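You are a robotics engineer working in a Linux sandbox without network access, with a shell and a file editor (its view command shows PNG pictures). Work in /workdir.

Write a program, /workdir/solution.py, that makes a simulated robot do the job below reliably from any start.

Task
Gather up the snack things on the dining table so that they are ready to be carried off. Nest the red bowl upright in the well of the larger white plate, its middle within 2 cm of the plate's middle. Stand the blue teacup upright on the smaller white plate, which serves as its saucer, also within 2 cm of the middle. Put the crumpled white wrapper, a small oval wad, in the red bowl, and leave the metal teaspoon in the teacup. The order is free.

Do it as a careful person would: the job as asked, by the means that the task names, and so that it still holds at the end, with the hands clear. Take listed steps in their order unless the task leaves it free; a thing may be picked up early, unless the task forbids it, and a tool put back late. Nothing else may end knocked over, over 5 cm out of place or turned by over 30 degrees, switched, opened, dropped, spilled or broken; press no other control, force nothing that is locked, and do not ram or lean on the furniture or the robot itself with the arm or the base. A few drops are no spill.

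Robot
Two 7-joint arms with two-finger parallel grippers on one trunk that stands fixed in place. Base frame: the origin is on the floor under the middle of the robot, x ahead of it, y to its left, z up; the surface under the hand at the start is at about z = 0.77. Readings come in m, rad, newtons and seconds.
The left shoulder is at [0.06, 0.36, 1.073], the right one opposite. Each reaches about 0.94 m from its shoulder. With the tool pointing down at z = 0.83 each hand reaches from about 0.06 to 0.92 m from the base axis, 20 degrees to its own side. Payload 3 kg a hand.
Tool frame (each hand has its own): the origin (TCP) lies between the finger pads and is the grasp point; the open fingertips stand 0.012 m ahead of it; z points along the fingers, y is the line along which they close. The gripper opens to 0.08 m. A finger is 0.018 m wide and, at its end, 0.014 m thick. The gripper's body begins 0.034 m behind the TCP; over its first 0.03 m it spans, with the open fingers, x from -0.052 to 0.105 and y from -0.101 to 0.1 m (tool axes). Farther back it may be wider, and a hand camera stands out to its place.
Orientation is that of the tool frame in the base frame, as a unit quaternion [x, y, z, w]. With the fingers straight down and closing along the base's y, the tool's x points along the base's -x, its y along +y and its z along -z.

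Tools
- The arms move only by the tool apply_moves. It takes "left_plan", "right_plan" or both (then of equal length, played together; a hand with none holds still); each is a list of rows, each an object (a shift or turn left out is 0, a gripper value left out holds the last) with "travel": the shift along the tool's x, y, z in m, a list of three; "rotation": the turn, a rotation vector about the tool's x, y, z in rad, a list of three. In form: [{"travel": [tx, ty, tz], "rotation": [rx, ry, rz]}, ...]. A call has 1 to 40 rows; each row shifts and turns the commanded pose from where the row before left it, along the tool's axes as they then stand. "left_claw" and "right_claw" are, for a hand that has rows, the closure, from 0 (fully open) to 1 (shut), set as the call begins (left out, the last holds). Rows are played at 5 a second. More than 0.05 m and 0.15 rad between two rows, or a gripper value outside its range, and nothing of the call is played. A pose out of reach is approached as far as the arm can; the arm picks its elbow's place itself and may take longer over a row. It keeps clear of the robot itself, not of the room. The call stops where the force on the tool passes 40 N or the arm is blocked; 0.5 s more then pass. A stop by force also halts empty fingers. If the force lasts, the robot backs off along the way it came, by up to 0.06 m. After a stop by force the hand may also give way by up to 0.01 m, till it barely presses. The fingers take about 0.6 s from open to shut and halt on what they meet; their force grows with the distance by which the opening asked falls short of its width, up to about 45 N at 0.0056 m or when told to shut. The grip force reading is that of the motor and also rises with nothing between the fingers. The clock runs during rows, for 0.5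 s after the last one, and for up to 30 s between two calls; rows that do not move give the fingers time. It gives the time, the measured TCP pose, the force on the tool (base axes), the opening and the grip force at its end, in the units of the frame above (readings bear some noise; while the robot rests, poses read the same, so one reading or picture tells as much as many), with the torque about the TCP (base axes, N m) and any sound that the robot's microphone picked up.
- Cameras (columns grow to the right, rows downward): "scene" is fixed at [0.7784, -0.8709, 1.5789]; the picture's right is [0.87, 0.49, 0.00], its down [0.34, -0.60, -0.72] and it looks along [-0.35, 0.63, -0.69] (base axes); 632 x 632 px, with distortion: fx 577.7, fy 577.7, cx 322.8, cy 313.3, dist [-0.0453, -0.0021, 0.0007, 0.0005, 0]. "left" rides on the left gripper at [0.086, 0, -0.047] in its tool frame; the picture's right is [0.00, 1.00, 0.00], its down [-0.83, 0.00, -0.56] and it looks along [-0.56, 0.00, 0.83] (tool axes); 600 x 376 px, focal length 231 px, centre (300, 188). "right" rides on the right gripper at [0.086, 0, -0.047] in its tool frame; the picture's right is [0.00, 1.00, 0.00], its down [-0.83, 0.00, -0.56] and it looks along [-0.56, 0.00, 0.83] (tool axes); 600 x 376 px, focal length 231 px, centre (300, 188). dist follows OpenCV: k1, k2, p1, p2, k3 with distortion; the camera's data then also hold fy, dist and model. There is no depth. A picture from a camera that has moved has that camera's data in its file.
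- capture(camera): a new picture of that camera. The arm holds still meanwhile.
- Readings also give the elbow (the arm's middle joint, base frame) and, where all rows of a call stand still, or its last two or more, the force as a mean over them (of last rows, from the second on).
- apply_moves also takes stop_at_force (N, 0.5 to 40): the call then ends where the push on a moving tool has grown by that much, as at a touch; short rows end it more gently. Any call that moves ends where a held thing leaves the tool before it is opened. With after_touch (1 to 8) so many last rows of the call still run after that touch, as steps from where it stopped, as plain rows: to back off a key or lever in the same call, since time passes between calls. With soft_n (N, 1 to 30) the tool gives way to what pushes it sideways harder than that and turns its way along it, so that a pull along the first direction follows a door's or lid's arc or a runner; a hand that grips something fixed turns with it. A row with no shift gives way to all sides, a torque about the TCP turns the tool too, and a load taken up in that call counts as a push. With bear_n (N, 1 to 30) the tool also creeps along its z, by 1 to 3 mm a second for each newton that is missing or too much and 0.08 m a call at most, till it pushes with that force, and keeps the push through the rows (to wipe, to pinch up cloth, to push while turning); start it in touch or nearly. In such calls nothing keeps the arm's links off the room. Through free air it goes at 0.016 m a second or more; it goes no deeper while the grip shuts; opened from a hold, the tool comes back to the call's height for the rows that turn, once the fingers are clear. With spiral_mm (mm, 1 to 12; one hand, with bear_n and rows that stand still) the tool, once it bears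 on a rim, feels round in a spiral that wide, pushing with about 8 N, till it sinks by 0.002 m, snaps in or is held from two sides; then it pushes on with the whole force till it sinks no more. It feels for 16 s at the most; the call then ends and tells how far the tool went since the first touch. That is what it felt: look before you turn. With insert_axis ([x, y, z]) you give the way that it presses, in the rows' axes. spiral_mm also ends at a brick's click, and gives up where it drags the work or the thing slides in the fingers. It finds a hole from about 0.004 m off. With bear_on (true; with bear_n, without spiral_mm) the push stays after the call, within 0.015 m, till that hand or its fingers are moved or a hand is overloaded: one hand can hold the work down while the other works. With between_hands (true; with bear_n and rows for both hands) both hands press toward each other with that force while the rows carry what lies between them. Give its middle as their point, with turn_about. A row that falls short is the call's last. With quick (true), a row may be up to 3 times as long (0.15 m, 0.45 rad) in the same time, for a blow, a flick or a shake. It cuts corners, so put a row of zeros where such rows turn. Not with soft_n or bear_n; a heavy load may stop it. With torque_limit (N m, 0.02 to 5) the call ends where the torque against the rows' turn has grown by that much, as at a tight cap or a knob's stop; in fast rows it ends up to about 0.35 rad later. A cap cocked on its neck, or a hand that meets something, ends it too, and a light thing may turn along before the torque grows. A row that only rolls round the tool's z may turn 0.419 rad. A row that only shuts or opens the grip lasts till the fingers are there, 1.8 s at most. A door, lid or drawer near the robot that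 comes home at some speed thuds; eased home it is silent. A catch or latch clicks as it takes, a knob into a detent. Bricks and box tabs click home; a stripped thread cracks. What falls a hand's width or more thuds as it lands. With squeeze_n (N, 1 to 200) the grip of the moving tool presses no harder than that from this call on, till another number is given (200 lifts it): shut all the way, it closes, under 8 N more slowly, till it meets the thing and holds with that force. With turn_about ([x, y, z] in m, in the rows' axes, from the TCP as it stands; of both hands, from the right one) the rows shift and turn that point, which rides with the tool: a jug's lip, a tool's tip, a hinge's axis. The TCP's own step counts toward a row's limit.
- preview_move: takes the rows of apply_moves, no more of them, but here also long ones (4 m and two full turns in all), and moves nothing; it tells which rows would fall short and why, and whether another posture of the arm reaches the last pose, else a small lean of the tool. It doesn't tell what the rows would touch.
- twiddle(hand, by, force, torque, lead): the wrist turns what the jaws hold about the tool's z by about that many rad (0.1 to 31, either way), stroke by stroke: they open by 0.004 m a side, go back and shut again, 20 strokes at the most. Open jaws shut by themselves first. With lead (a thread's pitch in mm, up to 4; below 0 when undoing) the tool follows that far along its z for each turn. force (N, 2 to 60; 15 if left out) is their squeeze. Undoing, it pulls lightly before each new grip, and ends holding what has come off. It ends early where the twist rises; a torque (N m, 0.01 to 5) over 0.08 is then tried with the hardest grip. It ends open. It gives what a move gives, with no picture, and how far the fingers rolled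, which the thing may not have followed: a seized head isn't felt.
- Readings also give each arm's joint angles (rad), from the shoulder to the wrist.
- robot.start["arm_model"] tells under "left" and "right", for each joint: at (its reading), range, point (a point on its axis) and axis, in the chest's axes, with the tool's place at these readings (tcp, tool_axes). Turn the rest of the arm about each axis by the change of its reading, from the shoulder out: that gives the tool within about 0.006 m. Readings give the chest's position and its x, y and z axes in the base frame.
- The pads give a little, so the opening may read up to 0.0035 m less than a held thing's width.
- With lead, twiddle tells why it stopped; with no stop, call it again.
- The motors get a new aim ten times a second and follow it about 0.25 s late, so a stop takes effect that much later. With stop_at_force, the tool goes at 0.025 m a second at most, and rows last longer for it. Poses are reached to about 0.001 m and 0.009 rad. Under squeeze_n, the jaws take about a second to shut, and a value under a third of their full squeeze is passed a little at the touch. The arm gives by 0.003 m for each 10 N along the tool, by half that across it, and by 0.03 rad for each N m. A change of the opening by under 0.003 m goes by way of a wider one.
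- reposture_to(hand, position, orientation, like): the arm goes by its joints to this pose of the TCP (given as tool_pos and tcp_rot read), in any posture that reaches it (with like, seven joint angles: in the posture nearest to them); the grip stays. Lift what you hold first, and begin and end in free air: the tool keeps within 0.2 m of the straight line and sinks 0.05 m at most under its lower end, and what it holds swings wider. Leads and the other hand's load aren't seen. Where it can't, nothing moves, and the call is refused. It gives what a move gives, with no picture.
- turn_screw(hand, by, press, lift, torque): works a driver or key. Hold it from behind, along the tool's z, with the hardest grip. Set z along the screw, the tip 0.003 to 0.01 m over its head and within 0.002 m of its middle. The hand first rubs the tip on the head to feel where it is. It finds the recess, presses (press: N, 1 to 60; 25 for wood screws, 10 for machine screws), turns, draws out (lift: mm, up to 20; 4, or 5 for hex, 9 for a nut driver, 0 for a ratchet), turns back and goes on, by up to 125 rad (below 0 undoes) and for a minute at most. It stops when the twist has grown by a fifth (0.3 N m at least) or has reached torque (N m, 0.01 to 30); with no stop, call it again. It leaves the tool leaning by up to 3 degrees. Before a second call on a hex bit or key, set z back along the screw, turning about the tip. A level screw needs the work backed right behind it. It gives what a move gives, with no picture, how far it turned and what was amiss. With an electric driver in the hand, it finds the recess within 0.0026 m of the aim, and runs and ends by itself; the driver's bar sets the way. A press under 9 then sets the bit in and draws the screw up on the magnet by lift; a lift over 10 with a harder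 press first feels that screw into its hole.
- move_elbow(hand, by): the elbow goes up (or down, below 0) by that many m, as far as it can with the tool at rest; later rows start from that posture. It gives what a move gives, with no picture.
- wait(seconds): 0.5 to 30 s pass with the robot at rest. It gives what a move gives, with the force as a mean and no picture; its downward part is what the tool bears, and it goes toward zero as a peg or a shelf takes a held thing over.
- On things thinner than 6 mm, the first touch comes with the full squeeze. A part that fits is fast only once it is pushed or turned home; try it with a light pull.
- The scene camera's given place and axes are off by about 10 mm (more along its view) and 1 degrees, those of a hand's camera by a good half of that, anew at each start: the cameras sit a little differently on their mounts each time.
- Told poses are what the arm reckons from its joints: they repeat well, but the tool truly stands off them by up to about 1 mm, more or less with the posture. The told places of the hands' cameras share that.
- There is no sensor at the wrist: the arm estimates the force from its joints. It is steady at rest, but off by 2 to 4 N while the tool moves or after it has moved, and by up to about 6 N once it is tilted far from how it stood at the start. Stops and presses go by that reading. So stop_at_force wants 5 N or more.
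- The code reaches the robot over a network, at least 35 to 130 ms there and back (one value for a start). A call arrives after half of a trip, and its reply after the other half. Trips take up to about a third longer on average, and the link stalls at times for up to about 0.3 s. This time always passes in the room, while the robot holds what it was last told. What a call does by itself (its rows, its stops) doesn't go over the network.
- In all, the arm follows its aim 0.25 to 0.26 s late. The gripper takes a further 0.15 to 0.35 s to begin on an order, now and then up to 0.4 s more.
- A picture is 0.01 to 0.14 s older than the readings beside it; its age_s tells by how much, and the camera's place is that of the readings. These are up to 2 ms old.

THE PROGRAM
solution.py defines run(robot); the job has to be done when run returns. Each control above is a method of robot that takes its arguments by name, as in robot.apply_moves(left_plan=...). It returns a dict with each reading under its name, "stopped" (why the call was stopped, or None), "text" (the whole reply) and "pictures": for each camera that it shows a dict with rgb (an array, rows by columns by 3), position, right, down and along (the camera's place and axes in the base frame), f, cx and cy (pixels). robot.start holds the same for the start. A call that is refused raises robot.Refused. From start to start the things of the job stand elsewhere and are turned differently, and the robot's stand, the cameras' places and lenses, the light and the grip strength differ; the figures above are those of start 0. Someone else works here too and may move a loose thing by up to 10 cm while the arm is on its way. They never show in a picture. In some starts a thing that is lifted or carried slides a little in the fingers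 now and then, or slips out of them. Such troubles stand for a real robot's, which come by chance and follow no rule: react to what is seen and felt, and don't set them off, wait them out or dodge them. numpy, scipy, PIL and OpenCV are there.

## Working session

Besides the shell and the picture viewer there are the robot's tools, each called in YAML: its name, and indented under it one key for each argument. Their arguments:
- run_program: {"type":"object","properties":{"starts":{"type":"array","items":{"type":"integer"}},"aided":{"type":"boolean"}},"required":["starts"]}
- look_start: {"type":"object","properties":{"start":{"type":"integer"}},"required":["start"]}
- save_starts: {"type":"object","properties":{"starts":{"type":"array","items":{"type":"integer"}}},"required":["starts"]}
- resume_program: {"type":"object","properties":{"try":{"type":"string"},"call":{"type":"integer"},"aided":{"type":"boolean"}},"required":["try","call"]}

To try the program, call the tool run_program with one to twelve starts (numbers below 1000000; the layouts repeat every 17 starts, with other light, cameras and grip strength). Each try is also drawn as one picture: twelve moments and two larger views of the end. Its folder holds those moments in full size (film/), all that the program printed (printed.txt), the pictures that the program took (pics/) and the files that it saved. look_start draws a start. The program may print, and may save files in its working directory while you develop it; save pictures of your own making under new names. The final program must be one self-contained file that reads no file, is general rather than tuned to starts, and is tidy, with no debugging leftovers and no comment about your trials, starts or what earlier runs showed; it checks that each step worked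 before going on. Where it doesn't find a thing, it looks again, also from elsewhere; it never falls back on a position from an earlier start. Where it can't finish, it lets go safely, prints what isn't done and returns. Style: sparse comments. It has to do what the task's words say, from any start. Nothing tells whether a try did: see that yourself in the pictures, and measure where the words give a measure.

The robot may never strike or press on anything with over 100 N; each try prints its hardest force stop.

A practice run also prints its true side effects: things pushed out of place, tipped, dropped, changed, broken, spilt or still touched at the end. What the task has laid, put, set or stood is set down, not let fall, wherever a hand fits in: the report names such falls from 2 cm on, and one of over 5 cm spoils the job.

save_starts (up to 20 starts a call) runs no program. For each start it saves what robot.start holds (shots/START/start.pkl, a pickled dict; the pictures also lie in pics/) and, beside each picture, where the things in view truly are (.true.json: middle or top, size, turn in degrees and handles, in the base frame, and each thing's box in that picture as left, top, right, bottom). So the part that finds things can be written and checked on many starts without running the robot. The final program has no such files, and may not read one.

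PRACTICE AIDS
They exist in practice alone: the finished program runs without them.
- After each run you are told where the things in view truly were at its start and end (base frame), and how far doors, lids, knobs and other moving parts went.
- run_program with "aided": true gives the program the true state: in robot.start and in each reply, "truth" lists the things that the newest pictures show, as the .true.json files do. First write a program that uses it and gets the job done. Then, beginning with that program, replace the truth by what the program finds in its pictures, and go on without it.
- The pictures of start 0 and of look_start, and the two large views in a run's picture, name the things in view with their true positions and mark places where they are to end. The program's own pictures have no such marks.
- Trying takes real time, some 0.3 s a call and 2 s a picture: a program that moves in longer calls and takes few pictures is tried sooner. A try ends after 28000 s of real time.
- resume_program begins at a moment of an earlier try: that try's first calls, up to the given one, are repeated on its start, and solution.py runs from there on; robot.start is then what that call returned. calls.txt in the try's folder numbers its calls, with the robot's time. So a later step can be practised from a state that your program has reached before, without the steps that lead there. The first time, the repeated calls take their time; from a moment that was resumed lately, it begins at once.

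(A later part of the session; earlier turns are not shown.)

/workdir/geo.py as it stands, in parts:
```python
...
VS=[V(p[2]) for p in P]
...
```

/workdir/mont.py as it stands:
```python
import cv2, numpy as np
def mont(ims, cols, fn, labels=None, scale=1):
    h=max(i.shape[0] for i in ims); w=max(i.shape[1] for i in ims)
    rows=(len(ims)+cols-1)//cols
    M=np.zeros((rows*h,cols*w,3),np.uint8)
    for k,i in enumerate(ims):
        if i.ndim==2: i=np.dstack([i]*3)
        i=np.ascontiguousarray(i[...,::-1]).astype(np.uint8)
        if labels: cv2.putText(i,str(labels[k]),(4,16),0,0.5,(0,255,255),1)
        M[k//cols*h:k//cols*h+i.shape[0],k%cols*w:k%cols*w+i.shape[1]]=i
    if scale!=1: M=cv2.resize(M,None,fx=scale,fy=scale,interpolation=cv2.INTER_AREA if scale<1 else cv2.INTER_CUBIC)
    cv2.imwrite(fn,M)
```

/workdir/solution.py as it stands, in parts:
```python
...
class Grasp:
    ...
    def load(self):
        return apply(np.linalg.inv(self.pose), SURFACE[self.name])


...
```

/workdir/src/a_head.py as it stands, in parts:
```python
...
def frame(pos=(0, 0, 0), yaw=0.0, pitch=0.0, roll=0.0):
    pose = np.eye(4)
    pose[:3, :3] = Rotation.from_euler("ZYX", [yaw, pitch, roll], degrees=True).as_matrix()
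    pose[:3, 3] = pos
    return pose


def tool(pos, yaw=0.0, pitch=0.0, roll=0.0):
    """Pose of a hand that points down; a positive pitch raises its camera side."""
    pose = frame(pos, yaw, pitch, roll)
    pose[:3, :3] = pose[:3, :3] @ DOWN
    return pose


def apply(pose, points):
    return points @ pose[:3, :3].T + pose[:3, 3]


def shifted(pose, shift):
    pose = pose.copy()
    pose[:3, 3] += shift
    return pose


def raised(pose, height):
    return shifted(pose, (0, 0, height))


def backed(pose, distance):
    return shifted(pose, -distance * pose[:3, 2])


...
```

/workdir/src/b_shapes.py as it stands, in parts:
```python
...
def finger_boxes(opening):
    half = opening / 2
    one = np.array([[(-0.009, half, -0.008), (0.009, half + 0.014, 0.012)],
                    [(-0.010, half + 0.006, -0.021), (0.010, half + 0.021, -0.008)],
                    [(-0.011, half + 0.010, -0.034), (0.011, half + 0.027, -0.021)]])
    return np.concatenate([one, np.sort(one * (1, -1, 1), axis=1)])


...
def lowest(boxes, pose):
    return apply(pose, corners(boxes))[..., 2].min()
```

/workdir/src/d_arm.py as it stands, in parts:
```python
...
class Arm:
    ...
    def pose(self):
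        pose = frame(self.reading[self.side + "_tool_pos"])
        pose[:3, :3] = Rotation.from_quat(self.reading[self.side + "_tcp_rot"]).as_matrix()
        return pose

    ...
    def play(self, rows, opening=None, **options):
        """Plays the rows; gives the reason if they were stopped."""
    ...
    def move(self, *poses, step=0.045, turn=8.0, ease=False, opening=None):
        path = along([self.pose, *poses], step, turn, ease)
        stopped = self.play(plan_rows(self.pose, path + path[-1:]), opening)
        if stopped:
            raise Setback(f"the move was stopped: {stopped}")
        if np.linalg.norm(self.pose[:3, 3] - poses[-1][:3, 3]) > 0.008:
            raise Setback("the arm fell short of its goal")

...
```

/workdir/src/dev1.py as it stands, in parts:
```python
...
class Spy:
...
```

```bash
cd /workdir; grep -v "^    \[" runs/004_start0/printed.txt | cut -c1-260 | sed -n 8,62p; echo; grep -v "^    \[" runs/004_start3/printed.txt | cut -c1-230 | grep -E "SETBACK|preview|MOVED|RESULT|grasp|bowl" | head -30
```

```text
14 22.6 cup 8 {'right_claw': 0.0} [0.3482, -0.5021, 0.9786] w 0.08 0.1 F [-0.5, 2.7, 0.7] [0.34, -0.488, 0.801] 90.0 0  
17 26.0 cup 11 {'right_claw': 0.575} [0.3877, -0.5007, 0.9042] w 0.0344 0.0 F [-1.2, 1.4, -0.3] [0.34, -0.488, 0.801] 90.0 0  
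19 27.3 cup 3 {} [0.384, -0.4996, 0.8585] w 0.0344 0.1 F [-0.9, 1.1, 1.4] [0.34, -0.488, 0.801] 90.0 0  
20 29.9 cup 10 {'stop_at_force': 7.0} [0.3795, -0.501, 0.8186] w 0.0344 0.1 F [0.1, -0.3, -0.5] [0.34, -0.488, 0.801] 90.0 0  
21 32.2 cup 6 {'right_claw': 1.0} [0.3795, -0.501, 0.8195] w 0.0034 44.7 F [-2.1, -1.9, 5.7] [0.34, -0.49, 0.801] 93.0 1  
22 34.0 cup 6 {} [0.3824, -0.5011, 0.8466] w 0.0034 44.9 F [1.2, 0.4, -1.7] [0.343, -0.49, 0.827] 93.0 3  
   grasp [-0.    -0.04   0.049 -0.     0.     5.356] [ 3.8200e-01 -5.0100e-01  8.4700e-01  9.0243e+01 -1.1000e-02  5.3490e+00]
25 37.1 cup 10 {} [0.5504, -0.5903, 0.8483] w 0.0032 44.7 F [-1.0, 0.2, -1.1] [0.511, -0.578, 0.828] 92.0 3  
27 39.4 cup 7 {'stop_at_force': 6} [0.5501, -0.59, 0.8271] w 0.0032 44.7 F [-0.4, 1.2, -0.5] [0.511, -0.578, 0.807] 92.0 3 stopped in row 7 (right hand): the force on the tool changed by as much as was asked; the commanded pose now lies on the row's line, as f
28 41.7 cup 6 {'right_claw': 0.71} [0.5502, -0.5901, 0.8271] w 0.0232 0.0 F [-1.3, 1.2, -0.1] [0.513, -0.577, 0.806] 92.0 0  
29 43.3 cup 5 {} [0.5556, -0.5899, 0.887] w 0.0232 0.1 F [-1.5, -0.9, -1.5] [0.513, -0.577, 0.806] 92.0 0  
30 44.9 cup 4 {'right_claw': 0.0} [0.5101, -0.5909, 0.9859] w 0.08 0.2 F [-1.9, 1.4, -0.7] [0.513, -0.577, 0.806] 92.0 0  
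RESULT cup {'name': 'teacup', 'centre': [0.513, -0.577, 0.806], 'size': [0.112, 0.086, 0.062], 'yaw': 92.0, 'tilt': 0, 'foot_top_z': [0.775, 0.837], 'handles': [[0.511, -0.525, 0.815]]} 0.0035
32 48.6 bowl 14 {'right_claw': 0.0} [0.6598, -0.0529, 0.9759] w 0.08 0.1 F [-1.3, -0.7, 0.5] [0.66, -0.05, 0.801] 0.0 0  
35 50.9 bowl 5 {'right_claw': 0.575} [0.5794, -0.0499, 0.9028] w 0.0336 0.1 F [-1.4, -0.5, 1.4] [0.66, -0.05, 0.801] 0.0 0  
37 52.2 bowl 3 {} [0.5887, -0.0504, 0.8588] w 0.0336 0.0 F [-1.9, 1.6, 2.0] [0.66, -0.05, 0.801] 0.0 0  
38 55.1 bowl 11 {'stop_at_force': 7.0} [0.6011, -0.0497, 0.8197] w 0.0336 0.0 F [-1.1, -0.3, 2.2] [0.66, -0.05, 0.801] 0.0 0  
39 57.3 bowl 6 {'right_claw': 1.0} [0.601, -0.0498, 0.8197] w 0.0066 45.3 F [-2.8, -0.8, 0.9] [0.66, -0.047, 0.802] 3.0 1  
40 59.1 bowl 6 {} [0.5953, -0.0493, 0.8465] w 0.0066 44.9 F [-0.2, -0.8, -0.5] [0.655, -0.047, 0.829] 3.0 1  
   grasp [-6.0000e-02  0.0000e+00  5.0000e-02  9.0000e+01  0.0000e+00 -1.4826e+01] [ 5.9500e-01 -4.9000e-02  8.4600e-01  9.0010e+01 -8.0000e-02 -1.4713e+01]
43 62.9 bowl 14 {} [0.3507, -0.1063, 0.8541] w 0.0066 44.5 F [0.2, 0.9, -2.3] [0.41, -0.103, 0.837] 3.0 1  
45 65.2 bowl 8 {'stop_at_force': 6} [0.3506, -0.1044, 0.8243] w 0.0066 44.8 F [-1.4, -0.4, -0.9] [0.41, -0.102, 0.807] 3.0 1  
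46 67.4 bowl 6 {'right_claw': 0.6675} [0.3508, -0.1045, 0.8235] w 0.0266 0.1 F [-1.2, -0.1, 1.1] [0.411, -0.102, 0.806] 3.0 0  
47 69.3 bowl 6 {} [0.3353, -0.1049, 0.8816] w 0.0266 0.1 F [-0.4, -1.4, 1.5] [0.411, -0.102, 0.806] 3.0 0  
48 70.9 bowl 5 {'right_claw': 0.0} [0.4104, -0.1062, 0.9828] w 0.0798 0.1 F [-1.5, 0.0, -1.6] [0.411, -0.102, 0.806] 3.0 0  
RESULT bowl {'name': 'stoneware bowl', 'centre': [0.411, -0.102, 0.806], 'size': [0.132, 0.126, 0.063], 'yaw': 3.0, 'tilt': 0, 'foot_top_z': [0.775, 0.838]} 0.003
50 73.4 wrapper 8 {'right_claw': 0.0} [0.539, -0.3738, 0.979] w 0.0798 0.1 F [-1.3, 0.8, -1.4] [0.538, -0.372, 0.785] -4.0 0  
53 80.8 wrapper 16 {'right_claw': 0.0} [0.5232, -0.371, 0.8697] w 0.0798 0.0 F [0.2, 0.0, 0.8] [0.538, -0.372, 0.785] -4.0 0  
55 82.0 wrapper 2 {} [0.5304, -0.372, 0.8259] w 0.0798 0.0 F [-1.2, -0.6, 1.3] [0.538, -0.372, 0.785] -4.0 0  
56 84.8 wrapper 11 {'stop_at_force': 7.0} [0.5397, -0.3705, 0.7855] w 0.0798 0.0 F [-0.2, -0.9, 2.5] [0.538, -0.372, 0.785] -4.0 0  
57 86.5 wrapper 6 {'right_claw': 1.0} [0.54, -0.3726, 0.7961] w 0.0362 8.4 F [-0.3, -0.2, 5.7] [0.538, -0.373, 0.789] -7.0 13 stopped in row 1 (right hand): the force on the tool passed its limit at 40 N (the readings are from after the stop); the commanded po
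58 88.4 wrapper 6 {} [0.5362, -0.372, 0.8227] w 0.0189 40.1 F [-2.2, -1.7, 0.9] [0.535, -0.377, 0.801] -10.0 60  
   grasp [  0.      0.      0.016   0.    -10.      0.   ] [  0.536  -0.372   0.823  -4.253 -10.454  -0.071]
61 93.0 wrapper 17 {} [0.4105, -0.1023, 0.8653] w 0.0186 38.0 F [-1.3, -3.5, 0.3] [0.409, -0.107, 0.843] -6.0 64  
   MOVED bowl [ 0.411 -0.102  0.775] [ 0.398 -0.03   0.774] -15.0 1
   MOVED plate [ 0.411 -0.105  0.77 ] [ 0.403 -0.073  0.77 ] -166.0 0
64 95.1 wrapper 5 {} [0.3979, -0.0293, 0.8642] w 0.0186 38.2 F [1.5, -2.4, 0.5] [0.396, -0.034, 0.842] -6.0 64  
   MOVED bowl [ 0.398 -0.03   0.774] [0.396 0.043 0.774] -23.0 1
   MOVED plate [ 0.403 -0.073  0.77 ] [0.395 0.    0.77 ] -174.0 0
67 97.3 wrapper 5 {} [0.3955, 0.0435, 0.8633] w 0.0 34.2 F [-0.3, 1.8, 1.5] [0.405, 0.312, 0.024] 64.0 151 stopped in row 5 (right hand): the held thing left the tool; the commanded pose is now the measured one {'heard': 'thud, thud, thud'}
SETBACK wrapper the move was stopped: stopped in row 5 (right hand): the held thing left the tool; the commanded pose is now the measured one
   MOVED bowl [0.396 0.043 0.774] [ 0.398  0.379 -0.002] 27.0 167
   MOVED plate [0.395 0.    0.77 ] [ 0.428  0.057 -0.03 ] 159.0 25
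69 99.1 wrapper 5 {} [0.3867, 0.0435, 0.993] w 0.0 33.8 F [0.2, 0.2, 0.5] [0.426, 0.309, 0.013] 77.0 176  
   MOVED bowl [ 0.398  0.379 -0.002] [ 0.42   0.365 -0.007] 39.0 166
   MOVED plate [ 0.428  0.057 -0.03 ] [ 0.43   0.038 -0.004] 157.0 2
   MOVED wrapper [ 0.538 -0.372  0.77 ] [ 0.426  0.309 -0.007] 77.0 176
71 101.0 wrapper 27 {'right_claw': 0.0} [0.4099, 0.2097, 1.0335] w 0.08 0.1 F [0.0, 0.2, -2.1] [0.426, 0.309, 0.013] 77.0 176  
SETBACK wrapper the arm fell short of its goal
73 103.2 wrapper 5 {} [0.4174, 0.2086, 1.1632] w 0.08 0.1 F [0.0, -0.4, -1.1] [0.426, 0.309, 0.013] 77.0 176  
75 105.3 wrapper 31 {'right_claw': 0.0} [0.4171, 0.2107, 1.2522] w 0.08 0.0 F [-1.6, 0.2, 0.1] [0.426, 0.309, 0.013] 77.0 176  
SETBACK wrapper the arm fell short of its goal
77 106.5 wrapper 5 {} [0.4176, 0.2096, 1.254] w 0.08 0.1 F [0.5, 0.5, -1.4] [0.426, 0.309, 0.013] 77.0 176  
Traceback (most recent call last):
  File "solution.py", line 561, in run

SETBACK cup the arm fell short of its goal
SETBACK cup the arm fell short of its goal
SETBACK cup the arm fell short of its goal
26 34.5 bowl 14 {'right_claw': 0.0} [0.7127, -0.0025, 0.9781] w 0.08 0.0 F [-1.0, 0.3, 1.3] [0.71, 0.0, 0.801] 0.0 0  
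29 37.0 bowl 8 {'right_claw': 0.575} [0.6389, -0.0411, 0.9026] w 0.0344 0.1 F [-1.2, 1.1, 0.1] [0.71, 0.0, 0.801] 0.0 0  
31 38.2 bowl 3 {} [0.6493, -0.0349, 0.8581] w 0.0344 0.1 F [-0.9, -0.8, 0.0] [0.71, 0.0, 0.801] 0.0 0  
32 40.8 bowl 10 {'stop_at_force': 7.0} [0.658, -0.0296, 0.8208] w 0.0344 0.0 F [-0.8, 0.0, -0.1] [0.71, 0.0, 0.801] 0.0 0  
33 43.1 bowl 6 {'right_claw': 1.0} [0.6579, -0.0295, 0.8205] w 0.0052 24.0 F [-0.7, 0.3, -0.6] [0.706, 0.006, 0.802] 7.0 1  
34 45.0 bowl 6 {} [0.6532, -0.0323, 0.8476] w 0.0052 23.8 F [-0.6, -0.4, -2.7] [0.701, 0.004, 0.829] 7.0 1  
   grasp [-5.2000e-02 -3.0000e-02  5.0000e-02  1.2000e+02  0.0000e+00 -1.4826e+01] [ 6.5300e-01 -3.2000e-02  8.4800e-01  1.2045e+02 -3.0900e-01 -1.4646e+01]
37 48.5 bowl 14 {} [0.3982, -0.0211, 0.8538] w 0.004 24.1 F [-0.7, 1.1, -2.1] [0.447, 0.014, 0.835] 10.0 4  
39 51.0 bowl 8 {'stop_at_force': 6} [0.3984, -0.0224, 0.827] w 0.004 23.8 F [-2.1, 0.5, -1.5] [0.447, 0.014, 0.808] 10.0 4 stopped in row 8 (right hand): the force on the tool changed by as much as was asked; the commanded pose no
40 53.2 bowl 6 {'right_claw': 0.7} [0.3985, -0.0224, 0.8271] w 0.024 0.0 F [-2.5, 0.7, 0.2] [0.447, 0.013, 0.806] 10.0 0  
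41 54.8 bowl 5 {} [0.3853, -0.0296, 0.8854] w 0.024 0.1 F [-0.8, -0.9, -1.5] [0.447, 0.013, 0.806] 10.0 0  
42 56.3 bowl 5 {'right_claw': 0.0} [0.4509, 0.006, 0.9844] w 0.08 0.1 F [-1.1, -1.0, 1.2] [0.447, 0.013, 0.806] 10.0 0  
   MOVED bowl [0.451 0.008 0.777] [0.447 0.013 0.775] 10.0 0
RESULT bowl {'name': 'stoneware bowl', 'centre': [0.447, 0.013, 0.806], 'size': [0.132, 0.126, 0.063], 'yaw': 10.0, 'tilt': 0, 'foot_top_z': [0.775, 0.838]} 0.0058
SETBACK wrapper no clear way to take the wrapper
SETBACK wrapper no clear way to take the wrapper
SETBACK wrapper no clear way to take the wrapper
   grasp [-2.7e-02  0.0e+00  1.4e-02  1.8e+02  1.5e+01  0.0e+00] [ 0.473 -0.274  0.812 -7.764 14.971 -0.095]
RESULT spoon {'name': 'teaspoon', 'centre': [0.326, -0.359, 0.826], 'size': [0.14, 0.029, 0.014], 'yaw': -45.0, 'tilt': 46, 'foot_top_z': [0.771, 0.882], 'handles': [[0.317, -0.349, 0.84]]} 0.0357
```

View /workdir/runs/004_start0/film.png

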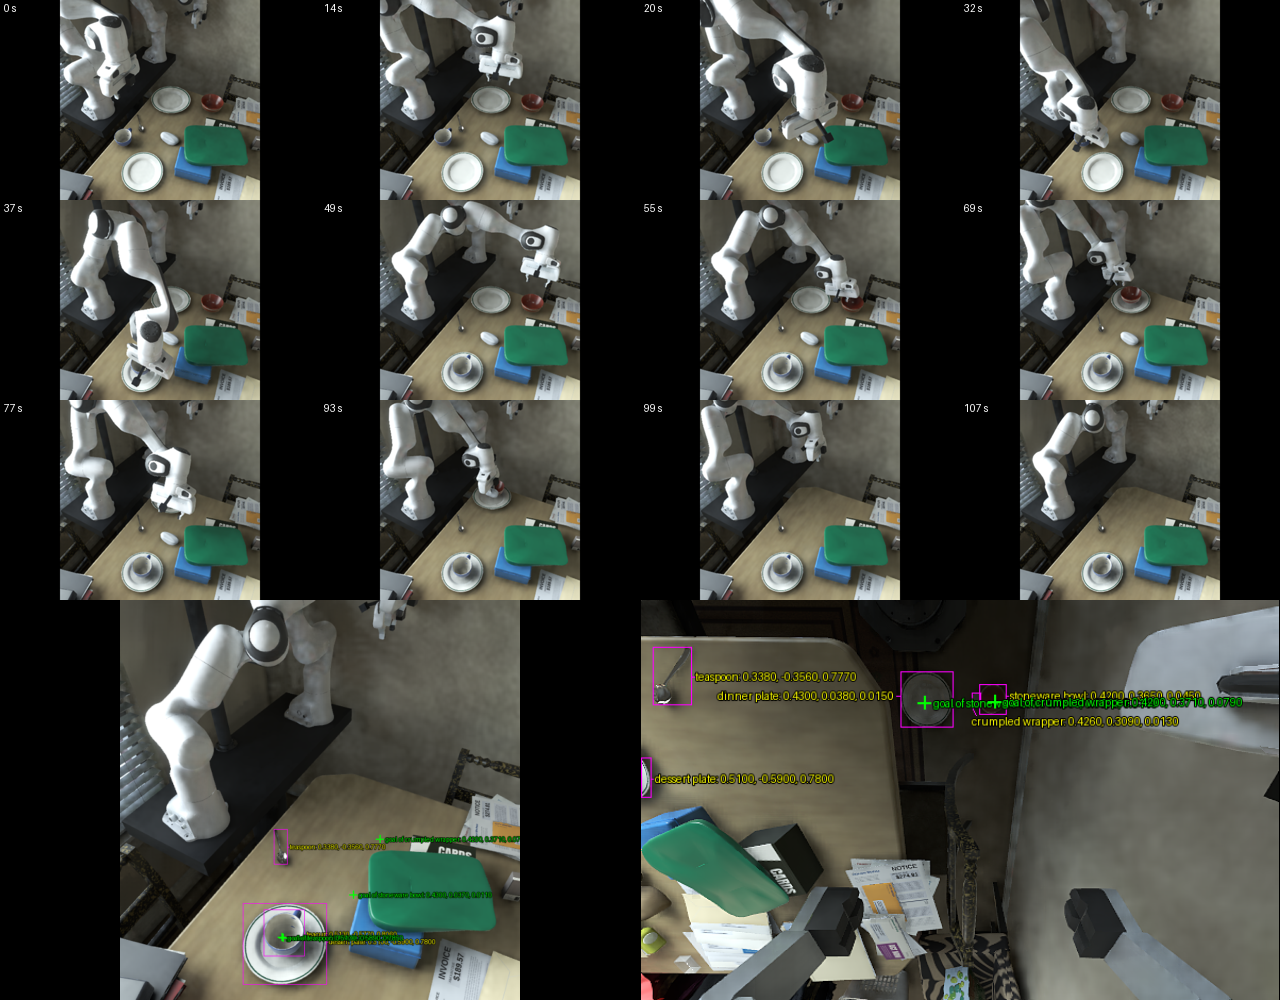

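```bash
cd /workdir; python3 -c "
from geo import *
import solution as S
m=np.load('m0.npy')
L=pickle.load(open('runs/004_start0/log.pkl','rb'))
print([(i,l['tag'],l['n']) for i,l in enumerate(L)])
def g(a): return (255*(a/255.)**0.7).astype(np.uint8)
ims=[g(l['pic']['rgb'][::-1,::-1]) for l in L if l['n'] in (54,59,62)]
def crop(i,x0,y0,x1,y1,s,flip=False):
    a=g(VS[i].rgb[y0:y1,x0:x1])
    if flip: a=a[::-1,::-1]
    return cv2.resize(a,None,fx=s,fy=s,interpolation=cv2.INTER_CUBIC)
ims+=[crop(22,450,230,600,324,4,True),crop(25,300,170,380,220,7.5,True),crop(8,220,125,380,225,3.75)]
mont(ims,3,'v/a.png')
"; grep -n "^57 " -A1 runs/004_start0/printed.txt | cut -c1-900
```

```text
[(0, 'survey', 3), (1, 'survey', 5), (2, 'survey', 7), (3, 'survey', 9), (4, 'survey', 11), (5, 'survey', 13), (6, 'cup', 15), (7, 'cup', 18), (8, 'cup', 23), (9, 'cup', 26), (10, 'cup', 31), (11, 'bowl', 33), (12, 'bowl', 36), (13, 'bowl', 41), (14, 'bowl', 44), (15, 'bowl', 49), (16, 'wrapper', 51), (17, 'wrapper', 54), (18, 'wrapper', 59), (19, 'wrapper', 62), (20, 'wrapper', 65), (21, 'wrapper', 68), (22, 'wrapper', 70), (23, 'wrapper', 72), (24, 'wrapper', 74), (25, 'wrapper', 76)]
39:57 86.5 wrapper 6 {'right_claw': 1.0} [0.54, -0.3726, 0.7961] w 0.0362 8.4 F [-0.3, -0.2, 5.7] [0.538, -0.373, 0.789] -7.0 13 stopped in row 1 (right hand): the force on the tool passed its limit at 40 N (the readings are from after the stop); the commanded pose is now the measured one 
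40-    ["right joints allow a turn about the tool's z of: [2.967, -4.538]", 'stops so far: 1, the hardest at 40 N', 'stopped in row 1 (right hand): the force on the tool passed its limit at 40 N (the readings are from after the stop); the commanded pose is now the measured one']
```

View /workdir/v/a.png

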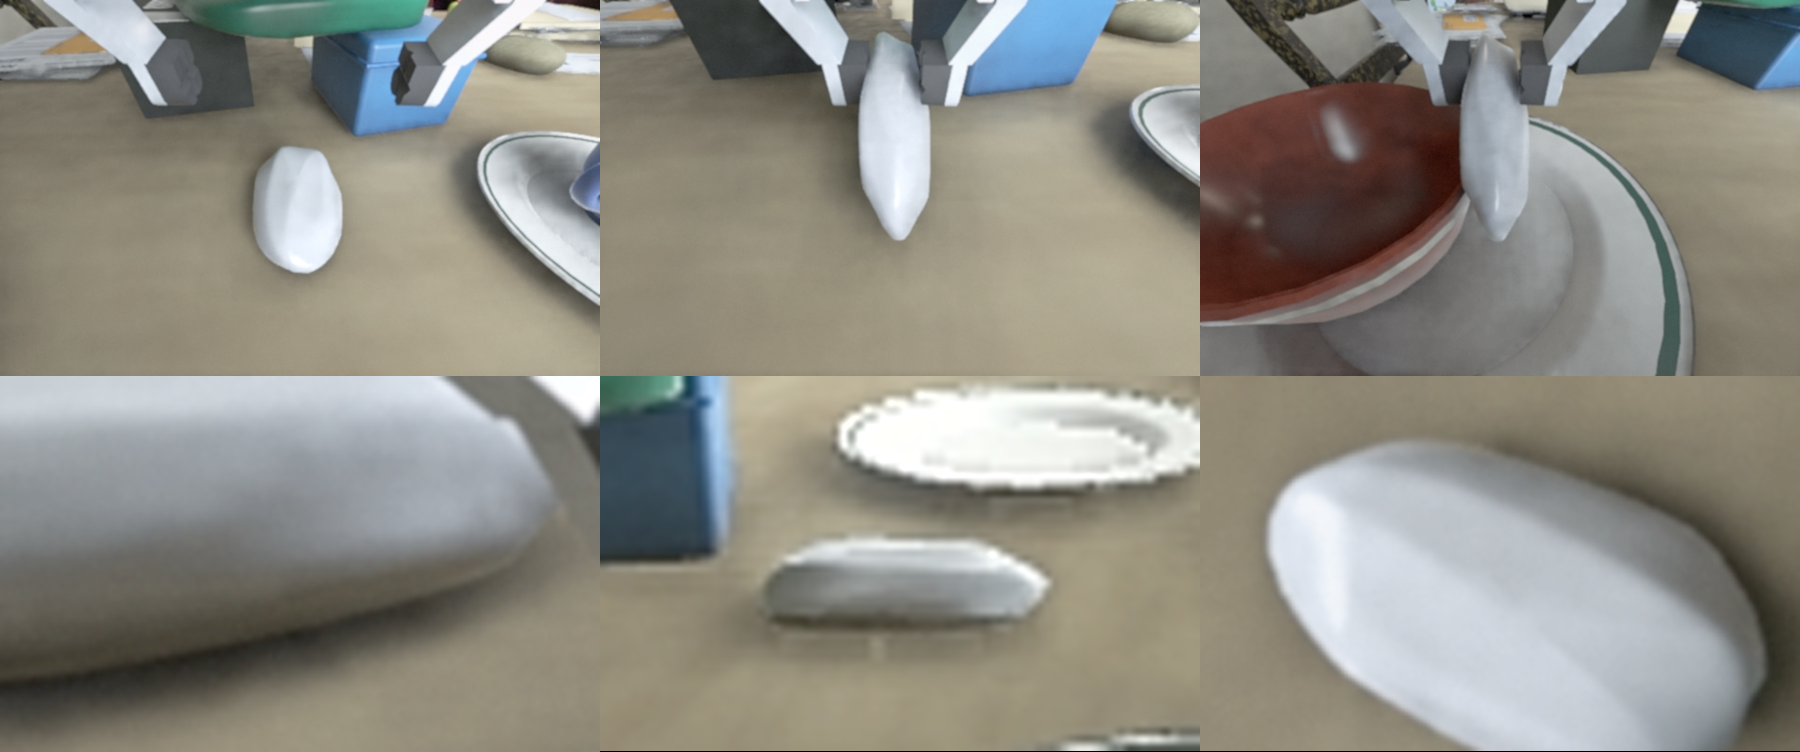

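```bash
cd /workdir/src; sed -n '1,/^def true_pose/p' dev1.py | head -n -1 > spy.py; cat > t1.py <<'EOF'
def run(robot):
    robot = Spy(robot); robot.tag = 'wrapper'; arm = Arm(robot, 'right')
    Z = [{"travel": [0, 0, 0]}] * 3
    robot.capture(camera='right')
    for w in (0.07, 0.065, 0.061, 0.057, 0.053):
        arm.play(Z, w, squeeze_n=6)
    robot.capture(camera='right')
    for f in (6, 10, 15, 22, 30):
        if arm.play(Z, 0, squeeze_n=f): break
        robot.capture(camera='right')
    arm.move(raised(arm.pose, 0.02)); robot.capture(camera='right')
    pickle.dump(robot.log, open('log.pkl', 'wb'))
EOF
cat a_head.py b_shapes.py d_arm.py spy.py t1.py > ../solution.py
```

```text
(no output)
```

resume_program:
  try: "004_start0"
  call: 56
  aided: true

```text
start 0: the program ran to its end; ended at 110 s after 19 calls; force stops 0; side effects: glasses wrap is still touched; picture: runs/005_start0/film.png
truly, at the start (base frame, m): stoneware bowl middle [0.66, -0.05, 0.801], turned 0.0 degrees; dinner plate middle [0.411, -0.105, 0.782], turned -160.0 degrees; teacup middle [0.34, -0.488, 0.801], turned 90.0 degrees; dessert plate middle [0.51, -0.59, 0.78], turned 0.0 degrees; crumpled wrapper middle [0.538, -0.372, 0.785], turned -4.0 degrees; teaspoon middle [0.338, -0.356, 0.777], turned -47.0 degrees
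truly, at the end (base frame, m): stoneware bowl middle [0.411, -0.102, 0.806], turned 3.0 degrees; dinner plate middle [0.411, -0.105, 0.782], turned -160.0 degrees; teacup middle [0.513, -0.577, 0.806], turned 92.0 degrees; dessert plate middle [0.51, -0.59, 0.78], turned 0.0 degrees; crumpled wrapper middle [0.535, -0.376, 0.796], turned -7.0 degrees; teaspoon middle [0.338, -0.356, 0.777], turned -47.0 degrees; card file box middle [0.709, -0.469, 0.812], turned 12.0 degrees; padded mailer middle [0.763, -0.359, 0.871], turned 25.0 degrees; holiday card box middle [0.764, -0.252, 0.814], turned 12.0 degrees; refill box middle [0.947, -0.216, 0.812], turned 15.0 degrees
2 87.5 wrapper 3 {'squeeze_n': 6, 'right_claw': 0.12499999999999989} [0.5389, -0.3708, 0.7856] w 0.0698 0.0 F [0.3, -0.3, 0.5] [0.538, -0.372, 0.785] -4.0 0  
3 89.4 wrapper 3 {'squeeze_n': 6, 'right_claw': 0.1875} [0.5389, -0.3708, 0.7856] w 0.0648 0.2 F [-0.5, 0.2, 0.2] [0.538, -0.371, 0.785] -4.0 0  
4 91.2 wrapper 3 {'squeeze_n': 6, 'right_claw': 0.23750000000000004} [0.5391, -0.371, 0.7861] w 0.0598 4.5 F [1.4, 0.4, 1.2] [0.538, -0.37, 0.786] -3.0 1  
5 93.8 wrapper 3 {'squeeze_n': 6, 'right_claw': 0.2875} [0.5391, -0.371, 0.786] w 0.0571 1.7 F [-1.4, 0.0, -0.5] [0.538, -0.37, 0.786] -3.0 0 stopped in row 3 (right hand): the held thing left the tool; the commanded pose is now the measured one 
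    ["right joints allow a turn about the tool's z of: [2.967, -4.538]", 'stopped in row 3 (right hand): the held thing left the tool; the commanded pose is now the measured one']
6 96.3 wrapper 3 {'squeeze_n': 6, 'right_claw': 0.3375} [0.5391, -0.3709, 0.7859] w 0.0547 3.9 F [-1.0, -0.1, 0.4] [0.538, -0.37, 0.786] -3.0 0  
8 102.5 wrapper 3 {'squeeze_n': 6, 'right_claw': 1.0} [0.5391, -0.3709, 0.7858] w 0.0544 2.6 F [-0.9, 0.8, -0.7] [0.538, -0.37, 0.786] -3.0 0  
10 103.9 wrapper 3 {'squeeze_n': 10, 'right_claw': 1.0} [0.5391, -0.3709, 0.7858] w 0.0514 6.5 F [-0.5, 0.3, -0.8] [0.537, -0.37, 0.786] -3.0 0  
12 105.2 wrapper 3 {'squeeze_n': 15, 'right_claw': 1.0} [0.5391, -0.3709, 0.7856] w 0.0462 9.9 F [-0.3, 0.5, -0.6] [0.537, -0.37, 0.786] -2.0 0  
14 106.6 wrapper 3 {'squeeze_n': 22, 'right_claw': 1.0} [0.539, -0.3705, 0.7873] w 0.0419 20.7 F [-1.1, -0.1, 2.3] [0.537, -0.37, 0.786] -2.0 2  
16 108.0 wrapper 3 {'squeeze_n': 30, 'right_claw': 1.0} [0.5391, -0.3705, 0.7876] w 0.0403 25.0 F [-0.8, 0.6, 3.0] [0.537, -0.37, 0.787] -3.0 2  
18 109.7 wrapper 2 {} [0.5398, -0.3699, 0.8114] w 0.0282 22.2 F [-1.1, 3.2, 12.4] [0.535, -0.376, 0.796] -7.0 35
```

```bash
cd /workdir/src; cat > t1.py <<'EOF'
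def run(robot):
    robot = Spy(robot); robot.tag = 'wrapper'; arm = Arm(robot, 'right')
    Z = [{"travel": [0, 0, 0]}] * 3
    robot.capture(camera='right')
    p0 = arm.pose
    def mv(*a, **k):
        try: arm.move(*a, **k)
        except Setback as e: print(e)
    for f in (4, 6, 8, 10):
        print('squeeze', f)
        arm.play(Z, 0, squeeze_n=f)
        mv(raised(p0, 0.02), step=0.008); robot.capture(camera='right')
        mv(shifted(p0, (-0.08, 0.08, 0.02)), raised(p0, 0.02), step=0.035, ease=True)
        arm.play(Z * 4)
        mv(p0, step=0.008)
        arm.play(Z, 0.08)
    pickle.dump(robot.log, open('log.pkl', 'wb'))
EOF
cat a_head.py b_shapes.py d_arm.py spy.py t1.py > ../solution.py
```

```text
(no output)
```

resume_program:
  try: "004_start0"
  call: 56
  aided: true

```text
start 0: the program ran to its end; ended at 148 s after 29 calls; force stops 2, the hardest at 40 N; side effects: none; picture: runs/006_start0/film.png
truly, at the start (base frame, m): stoneware bowl middle [0.66, -0.05, 0.801], turned 0.0 degrees; dinner plate middle [0.411, -0.105, 0.782], turned -160.0 degrees; teacup middle [0.34, -0.488, 0.801], turned 90.0 degrees; dessert plate middle [0.51, -0.59, 0.78], turned 0.0 degrees; crumpled wrapper middle [0.538, -0.372, 0.785], turned -4.0 degrees; teaspoon middle [0.338, -0.356, 0.777], turned -47.0 degrees
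truly, at the end (base frame, m): stoneware bowl middle [0.411, -0.102, 0.806], turned 3.0 degrees; dinner plate middle [0.411, -0.105, 0.782], turned -160.0 degrees; teacup middle [0.513, -0.577, 0.806], turned 92.0 degrees; dessert plate middle [0.51, -0.59, 0.78], turned 0.0 degrees; crumpled wrapper middle [0.484, -0.429, 0.785], turned -28.0 degrees; teaspoon middle [0.338, -0.356, 0.777], turned -47.0 degrees; card file box middle [0.709, -0.469, 0.812], turned 12.0 degrees; padded mailer middle [0.763, -0.359, 0.871], turned 25.0 degrees; holiday card box middle [0.764, -0.252, 0.814], turned 12.0 degrees; refill box middle [0.947, -0.216, 0.812], turned 15.0 degrees
 the tool passed its limit at 40 N (the readings are from after the stop); the commanded pose is now the measured one']
the move was stopped: stopped in row 4 (right hand): the force on the tool passed its limit at 40 N (the readings are from after the stop); the commanded pose is now the measured one
15 114.4 wrapper 3 {'right_claw': 0.0} [0.5219, -0.3521, 0.8052] w 0.08 0.0 F [-2.1, 0.4, 0.6] [0.512, -0.35, 0.785] -8.0 0  
squeeze 8
16 120.4 wrapper 3 {'squeeze_n': 8, 'right_claw': 1.0} [0.5222, -0.3513, 0.8075] w 0.0 23.1 F [-0.1, 2.1, 9.1] [0.512, -0.356, 0.783] -8.0 2  
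17 121.8 wrapper 5 {} [0.5337, -0.3637, 0.8075] w 0.0 0.1 F [-0.5, 0.0, 3.1] [0.523, -0.368, 0.784] -8.0 1 stopped in row 5 (right hand): the force on the tool passed its limit at 40 N (the readings are from after the stop); the commanded pose is now the measured one 
    ["right joints allow a turn about the tool's z of: [2.967, -4.538]", 'stops so far: 2, the hardest at 40 N', 'stopped in row 5 (right hand): the force on the tool passed its limit at 40 N (the readings are from after the stop); the commanded pose is now the measured one']
the move was stopped: stopped in row 5 (right hand): the force on the tool passed its limit at 40 N (the readings are from after the stop); the commanded pose is now the measured one
19 124.8 wrapper 11 {} [0.539, -0.3708, 0.804] w 0.0 0.1 F [-1.6, -1.2, 0.0] [0.506, -0.399, 0.785] -23.0 0  
20 127.9 wrapper 12 {} [0.539, -0.3707, 0.8041] w 0.0 0.0 F [-2.2, -1.5, 0.2] [0.506, -0.399, 0.785] -23.0 0  
21 129.3 wrapper 4 {} [0.5395, -0.37, 0.7856] w 0.0 0.0 F [0.4, -0.7, 0.8] [0.49, -0.423, 0.785] -17.0 0  
22 131.1 wrapper 3 {'right_claw': 0.0} [0.5395, -0.3701, 0.7856] w 0.0798 0.1 F [0.2, -1.0, 0.7] [0.484, -0.429, 0.785] -28.0 0  
squeeze 10
23 137.2 wrapper 3 {'squeeze_n': 10, 'right_claw': 1.0} [0.5395, -0.3701, 0.7856] w 0.0 10.9 F [-0.4, -0.3, 0.5] [0.484, -0.429, 0.785] -28.0 0  
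24 138.6 wrapper 4 {} [0.5392, -0.37, 0.8047] w 0.0 10.6 F [-1.0, -0.3, 0.3] [0.484, -0.429, 0.785] -28.0 0  
26 141.6 wrapper 11 {} [0.5397, -0.3719, 0.805] w 0.0 10.8 F [-0.4, 0.2, 1.8] [0.484, -0.429, 0.785] -28.0 0  
27 144.6 wrapper 12 {} [0.5397, -0.3717, 0.8051] w 0.0 11.2 F [-0.1, -0.4, 2.0] [0.484, -0.429, 0.785] -28.0 0  
28 146.0 wrapper 4 {} [0.5395, -0.3696, 0.7859] w 0.0 10.9 F [0.0, -0.3, 2.1] [0.484, -0.429, 0.785] -28.0 0  
29 147.9 wrapper 3 {'right_claw': 0.0} [0.5399, -0.37, 0.7858] w 0.0795 0.1 F [-0.5, -0.5, 1.6] [0.484, -0.429, 0.785] -28.0 0
```

```bash
cd /workdir; grep -v "^    \[" runs/006_start0/printed.txt | cut -c1-220 | head -22; python3 -c "
import pickle
from mont import *
L=pickle.load(open('runs/006_start0/log.pkl','rb'))[:3]+pickle.load(open('runs/005_start0/log.pkl','rb'))[2:]
mont([(255*(l['pic']['rgb'][::-1,::-1][:260,130:470]/255.)**0.8).astype(np.uint8) for l in L],5,'v/a.png',[l['n'] for l in L])"
```

```text
squeeze 4
2 88.4 wrapper 3 {'squeeze_n': 4, 'right_claw': 1.0} [0.5389, -0.3708, 0.7856] w 0.0555 2.2 F [-0.3, -0.3, 0.2] [0.538, -0.37, 0.786] -3.0 1  
3 89.8 wrapper 4 {} [0.5398, -0.3703, 0.8049] w 0.0523 3.2 F [-1.7, -0.6, -0.1] [0.539, -0.369, 0.805] -3.0 1  
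5 92.8 wrapper 11 {} [0.5397, -0.3716, 0.8059] w 0.0523 3.4 F [-2.6, -0.2, -0.5] [0.538, -0.371, 0.806] -3.0 1  
6 95.8 wrapper 12 {} [0.5396, -0.3714, 0.8059] w 0.0523 3.8 F [-1.0, 0.1, -0.8] [0.538, -0.37, 0.806] -3.0 1  
7 97.2 wrapper 4 {} [0.5392, -0.37, 0.7855] w 0.0523 3.9 F [-0.8, 0.5, 1.8] [0.538, -0.369, 0.786] -3.0 0  
8 98.6 wrapper 3 {'right_claw': 0.0} [0.5393, -0.37, 0.7854] w 0.08 0.0 F [-0.9, 0.8, 1.5] [0.538, -0.369, 0.785] -3.0 0  
squeeze 6
9 104.2 wrapper 3 {'squeeze_n': 6, 'right_claw': 1.0} [0.5393, -0.37, 0.7855] w 0.0541 11.6 F [-0.8, 0.8, 1.3] [0.538, -0.369, 0.785] -3.0 0  
10 105.9 wrapper 4 {} [0.5398, -0.3703, 0.8066] w 0.0424 3.4 F [-1.7, 0.0, 2.6] [0.535, -0.376, 0.791] -9.0 21 stopped in row 4 (right hand): the held thing left the tool; the commanded pose is now the measured one 
the move was stopped: stopped in row 4 (right hand): the held thing left the tool; the commanded pose is now the measured one
12 107.3 wrapper 11 {} [0.5087, -0.3408, 0.8066] w 0.0374 0.0 F [-2.3, -0.8, 0.7] [0.499, -0.341, 0.785] -11.0 0 stopped in row 4 (right hand): the held thing left the tool; the commanded pose is now the measured one 
the move was stopped: stopped in row 4 (right hand): the held thing left the tool; the commanded pose is now the measured one
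13 110.4 wrapper 12 {} [0.5103, -0.3414, 0.8072] w 0.0 8.9 F [0.3, 0.0, 3.7] [0.499, -0.348, 0.784] -10.0 1  
14 111.9 wrapper 7 {} [0.522, -0.3519, 0.8053] w 0.0 9.1 F [-2.5, -0.8, 7.7] [0.511, -0.358, 0.783] -10.0 1 stopped in row 4 (right hand): the force on the tool passed its limit at 40 N (the readings are from after the s
the move was stopped: stopped in row 4 (right hand): the force on the tool passed its limit at 40 N (the readings are from after the stop); the commanded pose is now the measured one
15 114.4 wrapper 3 {'right_claw': 0.0} [0.5219, -0.3521, 0.8052] w 0.08 0.0 F [-2.1, 0.4, 0.6] [0.512, -0.35, 0.785] -8.0 0  
squeeze 8
16 120.4 wrapper 3 {'squeeze_n': 8, 'right_claw': 1.0} [0.5222, -0.3513, 0.8075] w 0.0 23.1 F [-0.1, 2.1, 9.1] [0.512, -0.356, 0.783] -8.0 2  
17 121.8 wrapper 5 {} [0.5337, -0.3637, 0.8075] w 0.0 0.1 F [-0.5, 0.0, 3.1] [0.523, -0.368, 0.784] -8.0 1 stopped in row 5 (right hand): the force on the tool passed its limit at 40 N (the readings are from after the st
the move was stopped: stopped in row 5 (right hand): the force on the tool passed its limit at 40 N (the readings are from after the stop); the commanded pose is now the measured one
19 124.8 wrapper 11 {} [0.539, -0.3708, 0.804] w 0.0 0.1 F [-1.6, -1.2, 0.0] [0.506, -0.399, 0.785] -23.0 0  
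```

View /workdir/v/a.png

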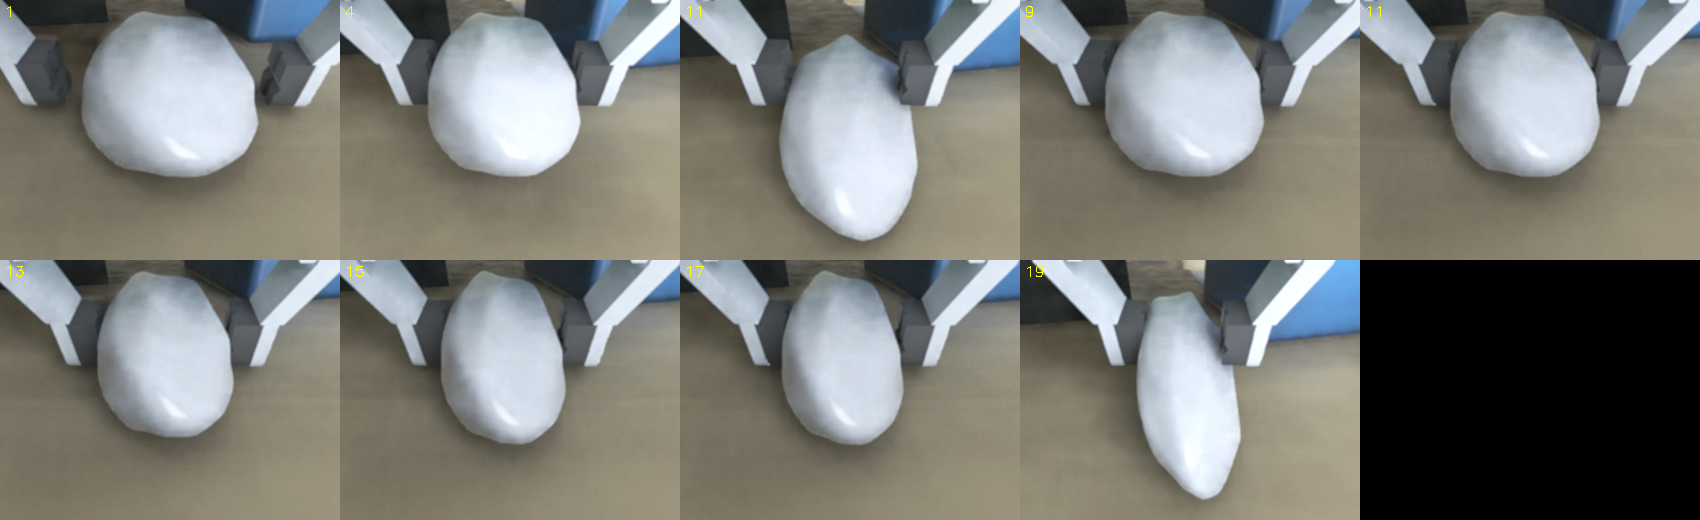

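```bash
cd /workdir/src; cat > t1.py <<'EOF'
def run(robot):
    robot = Spy(robot); robot.tag = 'wrapper'; arm = Arm(robot, 'right')
    import builtins
    out = builtins.print
    globals()['print'] = lambda *a, **k: None
    Z = [{"travel": [0, 0, 0]}] * 3
    arm.move(tool((0.5, -0.33, 0.92))); robot.capture(camera='right')
    def state():
        t = robot.truth['wrapper']
        return np.round(1000 * apply(np.linalg.inv(arm.pose), np.array(t['centre']))).astype(int).tolist(), t['tilt'], arm.opening
    home = np.array([0.50, -0.33])
    for gap, pitch, x, skew, f in [(0.001, 0, 0, 0, 3), (0.001, 0, 0, 0, 4), (0.001, 0, 0, 0, 6), (0.001, 0, 0, 0, 9), (0.004, 0, 0, 0, 3), (0.004, 0, 0, 0, 6), (0.007, 0, 0, 0, 3),
                                   (0.001, 20, 0, 0, 3), (0.001, 20, 0, 0, 5), (0.001, -18, 0, 0, 4), (0.001, 35, 0, 0, 3), (0.001, 0, 0.02, 0, 3), (0.001, 0, -0.02, 0, 3), (0.001, 0, 0.03, 0, 3), (0.001, 0, -0.03, 0, 3), (0.001, 0, 0, 20, 3), (0.001, 0, 0.02, -20, 3), (0.001, 0, 0, 0, 2)]:
        t = robot.truth['wrapper']
        W = frame((*t['centre'][:2], 0.77), t['yaw'])
        g = tool((x, 0, 0), skew, pitch); g = raised(g, gap - lowest(finger_boxes(0.08), g))
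        p = W @ g; res = []
        try:
            arm.move(raised(arm.pose, 0.86 - arm.pose[2, 3]), backed(p, 0.05), opening=0.08)
            arm.move(p, step=0.012)
            arm.play(Z, 0, squeeze_n=f); res.append(state())
            arm.move(raised(p, 0.025), step=0.008); res.append(state())
            q = W.copy(); q = frame((*home, 0.77), 0) @ g
            arm.move(shifted(q, (-0.07, 0.05, 0.025)), raised(q, 0.025), step=0.035, ease=True); res.append(state())
            arm.move(raised(q, 0.002), step=0.008)
        except Setback as e:
            res.append(str(e)[:75]); res.append(state())
        arm.play(Z, 0.08)
        out(gap, pitch, x, skew, f, res)
EOF
cat a_head.py b_shapes.py d_arm.py spy.py t1.py > ../solution.py
```

```text
(no output)
```

resume_program:
  try: "004_start0"
  call: 51
  aided: true

```text
start 0: the program ran to its end; ended at 317 s after 120 calls; force stops 0; side effects: none; picture: runs/007_start0/film.png
truly, at the start (base frame, m): stoneware bowl middle [0.66, -0.05, 0.801], turned 0.0 degrees; dinner plate middle [0.411, -0.105, 0.782], turned -160.0 degrees; teacup middle [0.34, -0.488, 0.801], turned 90.0 degrees; dessert plate middle [0.51, -0.59, 0.78], turned 0.0 degrees; crumpled wrapper middle [0.538, -0.372, 0.785], turned -4.0 degrees; teaspoon middle [0.338, -0.356, 0.777], turned -47.0 degrees
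truly, at the end (base frame, m): stoneware bowl middle [0.411, -0.102, 0.806], turned 3.0 degrees; dinner plate middle [0.411, -0.105, 0.782], turned -160.0 degrees; teacup middle [0.513, -0.577, 0.806], turned 92.0 degrees; dessert plate middle [0.51, -0.59, 0.78], turned 0.0 degrees; crumpled wrapper middle [0.5, -0.328, 0.785], turned 0.0 degrees; teaspoon middle [0.338, -0.356, 0.777], turned -47.0 degrees; card file box middle [0.709, -0.469, 0.812], turned 12.0 degrees; padded mailer middle [0.771, -0.36, 0.871], turned 24.0 degrees; holiday card box middle [0.764, -0.252, 0.814], turned 12.0 degrees
0.001 0 0 0 3 [([1, 1, -2], 0, 0.0554), ([1, 1, -3], 0, 0.0554), ([0, 1, -2], 0, 0.0554)]
0.001 0 0 0 4 [([0, 1, -2], 0, 0.0546), ([0, 1, -2], 1, 0.0531), 'the move was stopped: stopped in row 9 (right hand): the held thing left th', ([9, 4, 23], 0, 0.0515)]
0.001 0 0 0 6 [([0, 1, -2], 0, 0.0533), ([1, 1, -3], 0, 0.0512), ([1, 1, -3], 0, 0.0512)]
0.001 0 0 0 9 [([1, 1, -3], 1, 0.0538), ([2, 0, -3], 1, 0.0483), ([1, 1, -3], 0, 0.0483)]
0.004 0 0 0 3 [([0, 1, 1], 0, 0.0549), ([1, 1, 0], 1, 0.0549), ([1, 0, 1], 1, 0.0549)]
0.004 0 0 0 6 [([0, 1, 1], 0, 0.0546), 'the move was stopped: stopped in row 5 (right hand): the held thing left th', ([8, 1, 25], 0, 0.0435)]
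0.007 0 0 0 3 [([-1, 0, 3], 2, 0.0546), 'the move was stopped: stopped in row 3 (right hand): the held thing left th', ([0, -1, 11], 0, 0.0534)]
0.001 20 0 0 3 [([0, 0, 0], 1, 0.0547), ([1, 0, -1], 1, 0.0523), ([0, 1, 0], 1, 0.0523)]
0.001 20 0 0 5 [([1, 1, -1], 0, 0.0528), ([1, 1, 0], 1, 0.0515), ([1, 1, 0], 1, 0.0515)]
0.001 -18 0 0 4 [([0, 0, 0], 2, 0.0531), ([1, 1, -1], 2, 0.0531), ([0, 1, -1], 2, 0.0531)]
0.001 35 0 0 3 [([0, 0, 0], 0, 0.0546), ([0, 0, 0], 0, 0.0547), ([0, 0, 0], 0, 0.0547)]
0.001 0 0.02 0 3 [([19, 1, -2], 0, 0.0571), ([19, 1, -3], 1, 0.0571), 'the move was stopped: stopped in row 9 (right hand): the held thing left th', ([22, -1, 23], 0, 0.0474)]
0.001 0 -0.02 0 3 [([-20, 1, -2], 0, 0.0504), ([-21, 0, -3], 0, 0.0506), ([-21, 0, -2], 1, 0.0506)]
0.001 0 0.03 0 3 [([30, -1, -3], 0, 0.0534), ([30, -1, -3], 0, 0.0534), ([30, -1, -3], 1, 0.0533)]
0.001 0 -0.03 0 3 [([-30, 0, -3], 0, 0.0486), ([-30, 1, -4], 0, 0.0486), ([-30, 1, -3], 0, 0.0486)]
0.001 0 0 20 3 [([1, 2, -1], 0, 0.0598), 'the move was stopped: stopped in row 5 (right hand): the held thing left th', ([-2, -3, 23], 0, 0.0491)]
0.001 0 0.02 -20 3 [([19, -5, -2], 0, 0.0606), ([18, -5, -2], 0, 0.059), ([18, -5, -3], 0, 0.059)]
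0.001 0 0 0 2 [([0, 0, -2], 0, 0.0547), ([1, 1, -2], 1, 0.0547), ([1, 1, -2], 0, 0.0547)]
```

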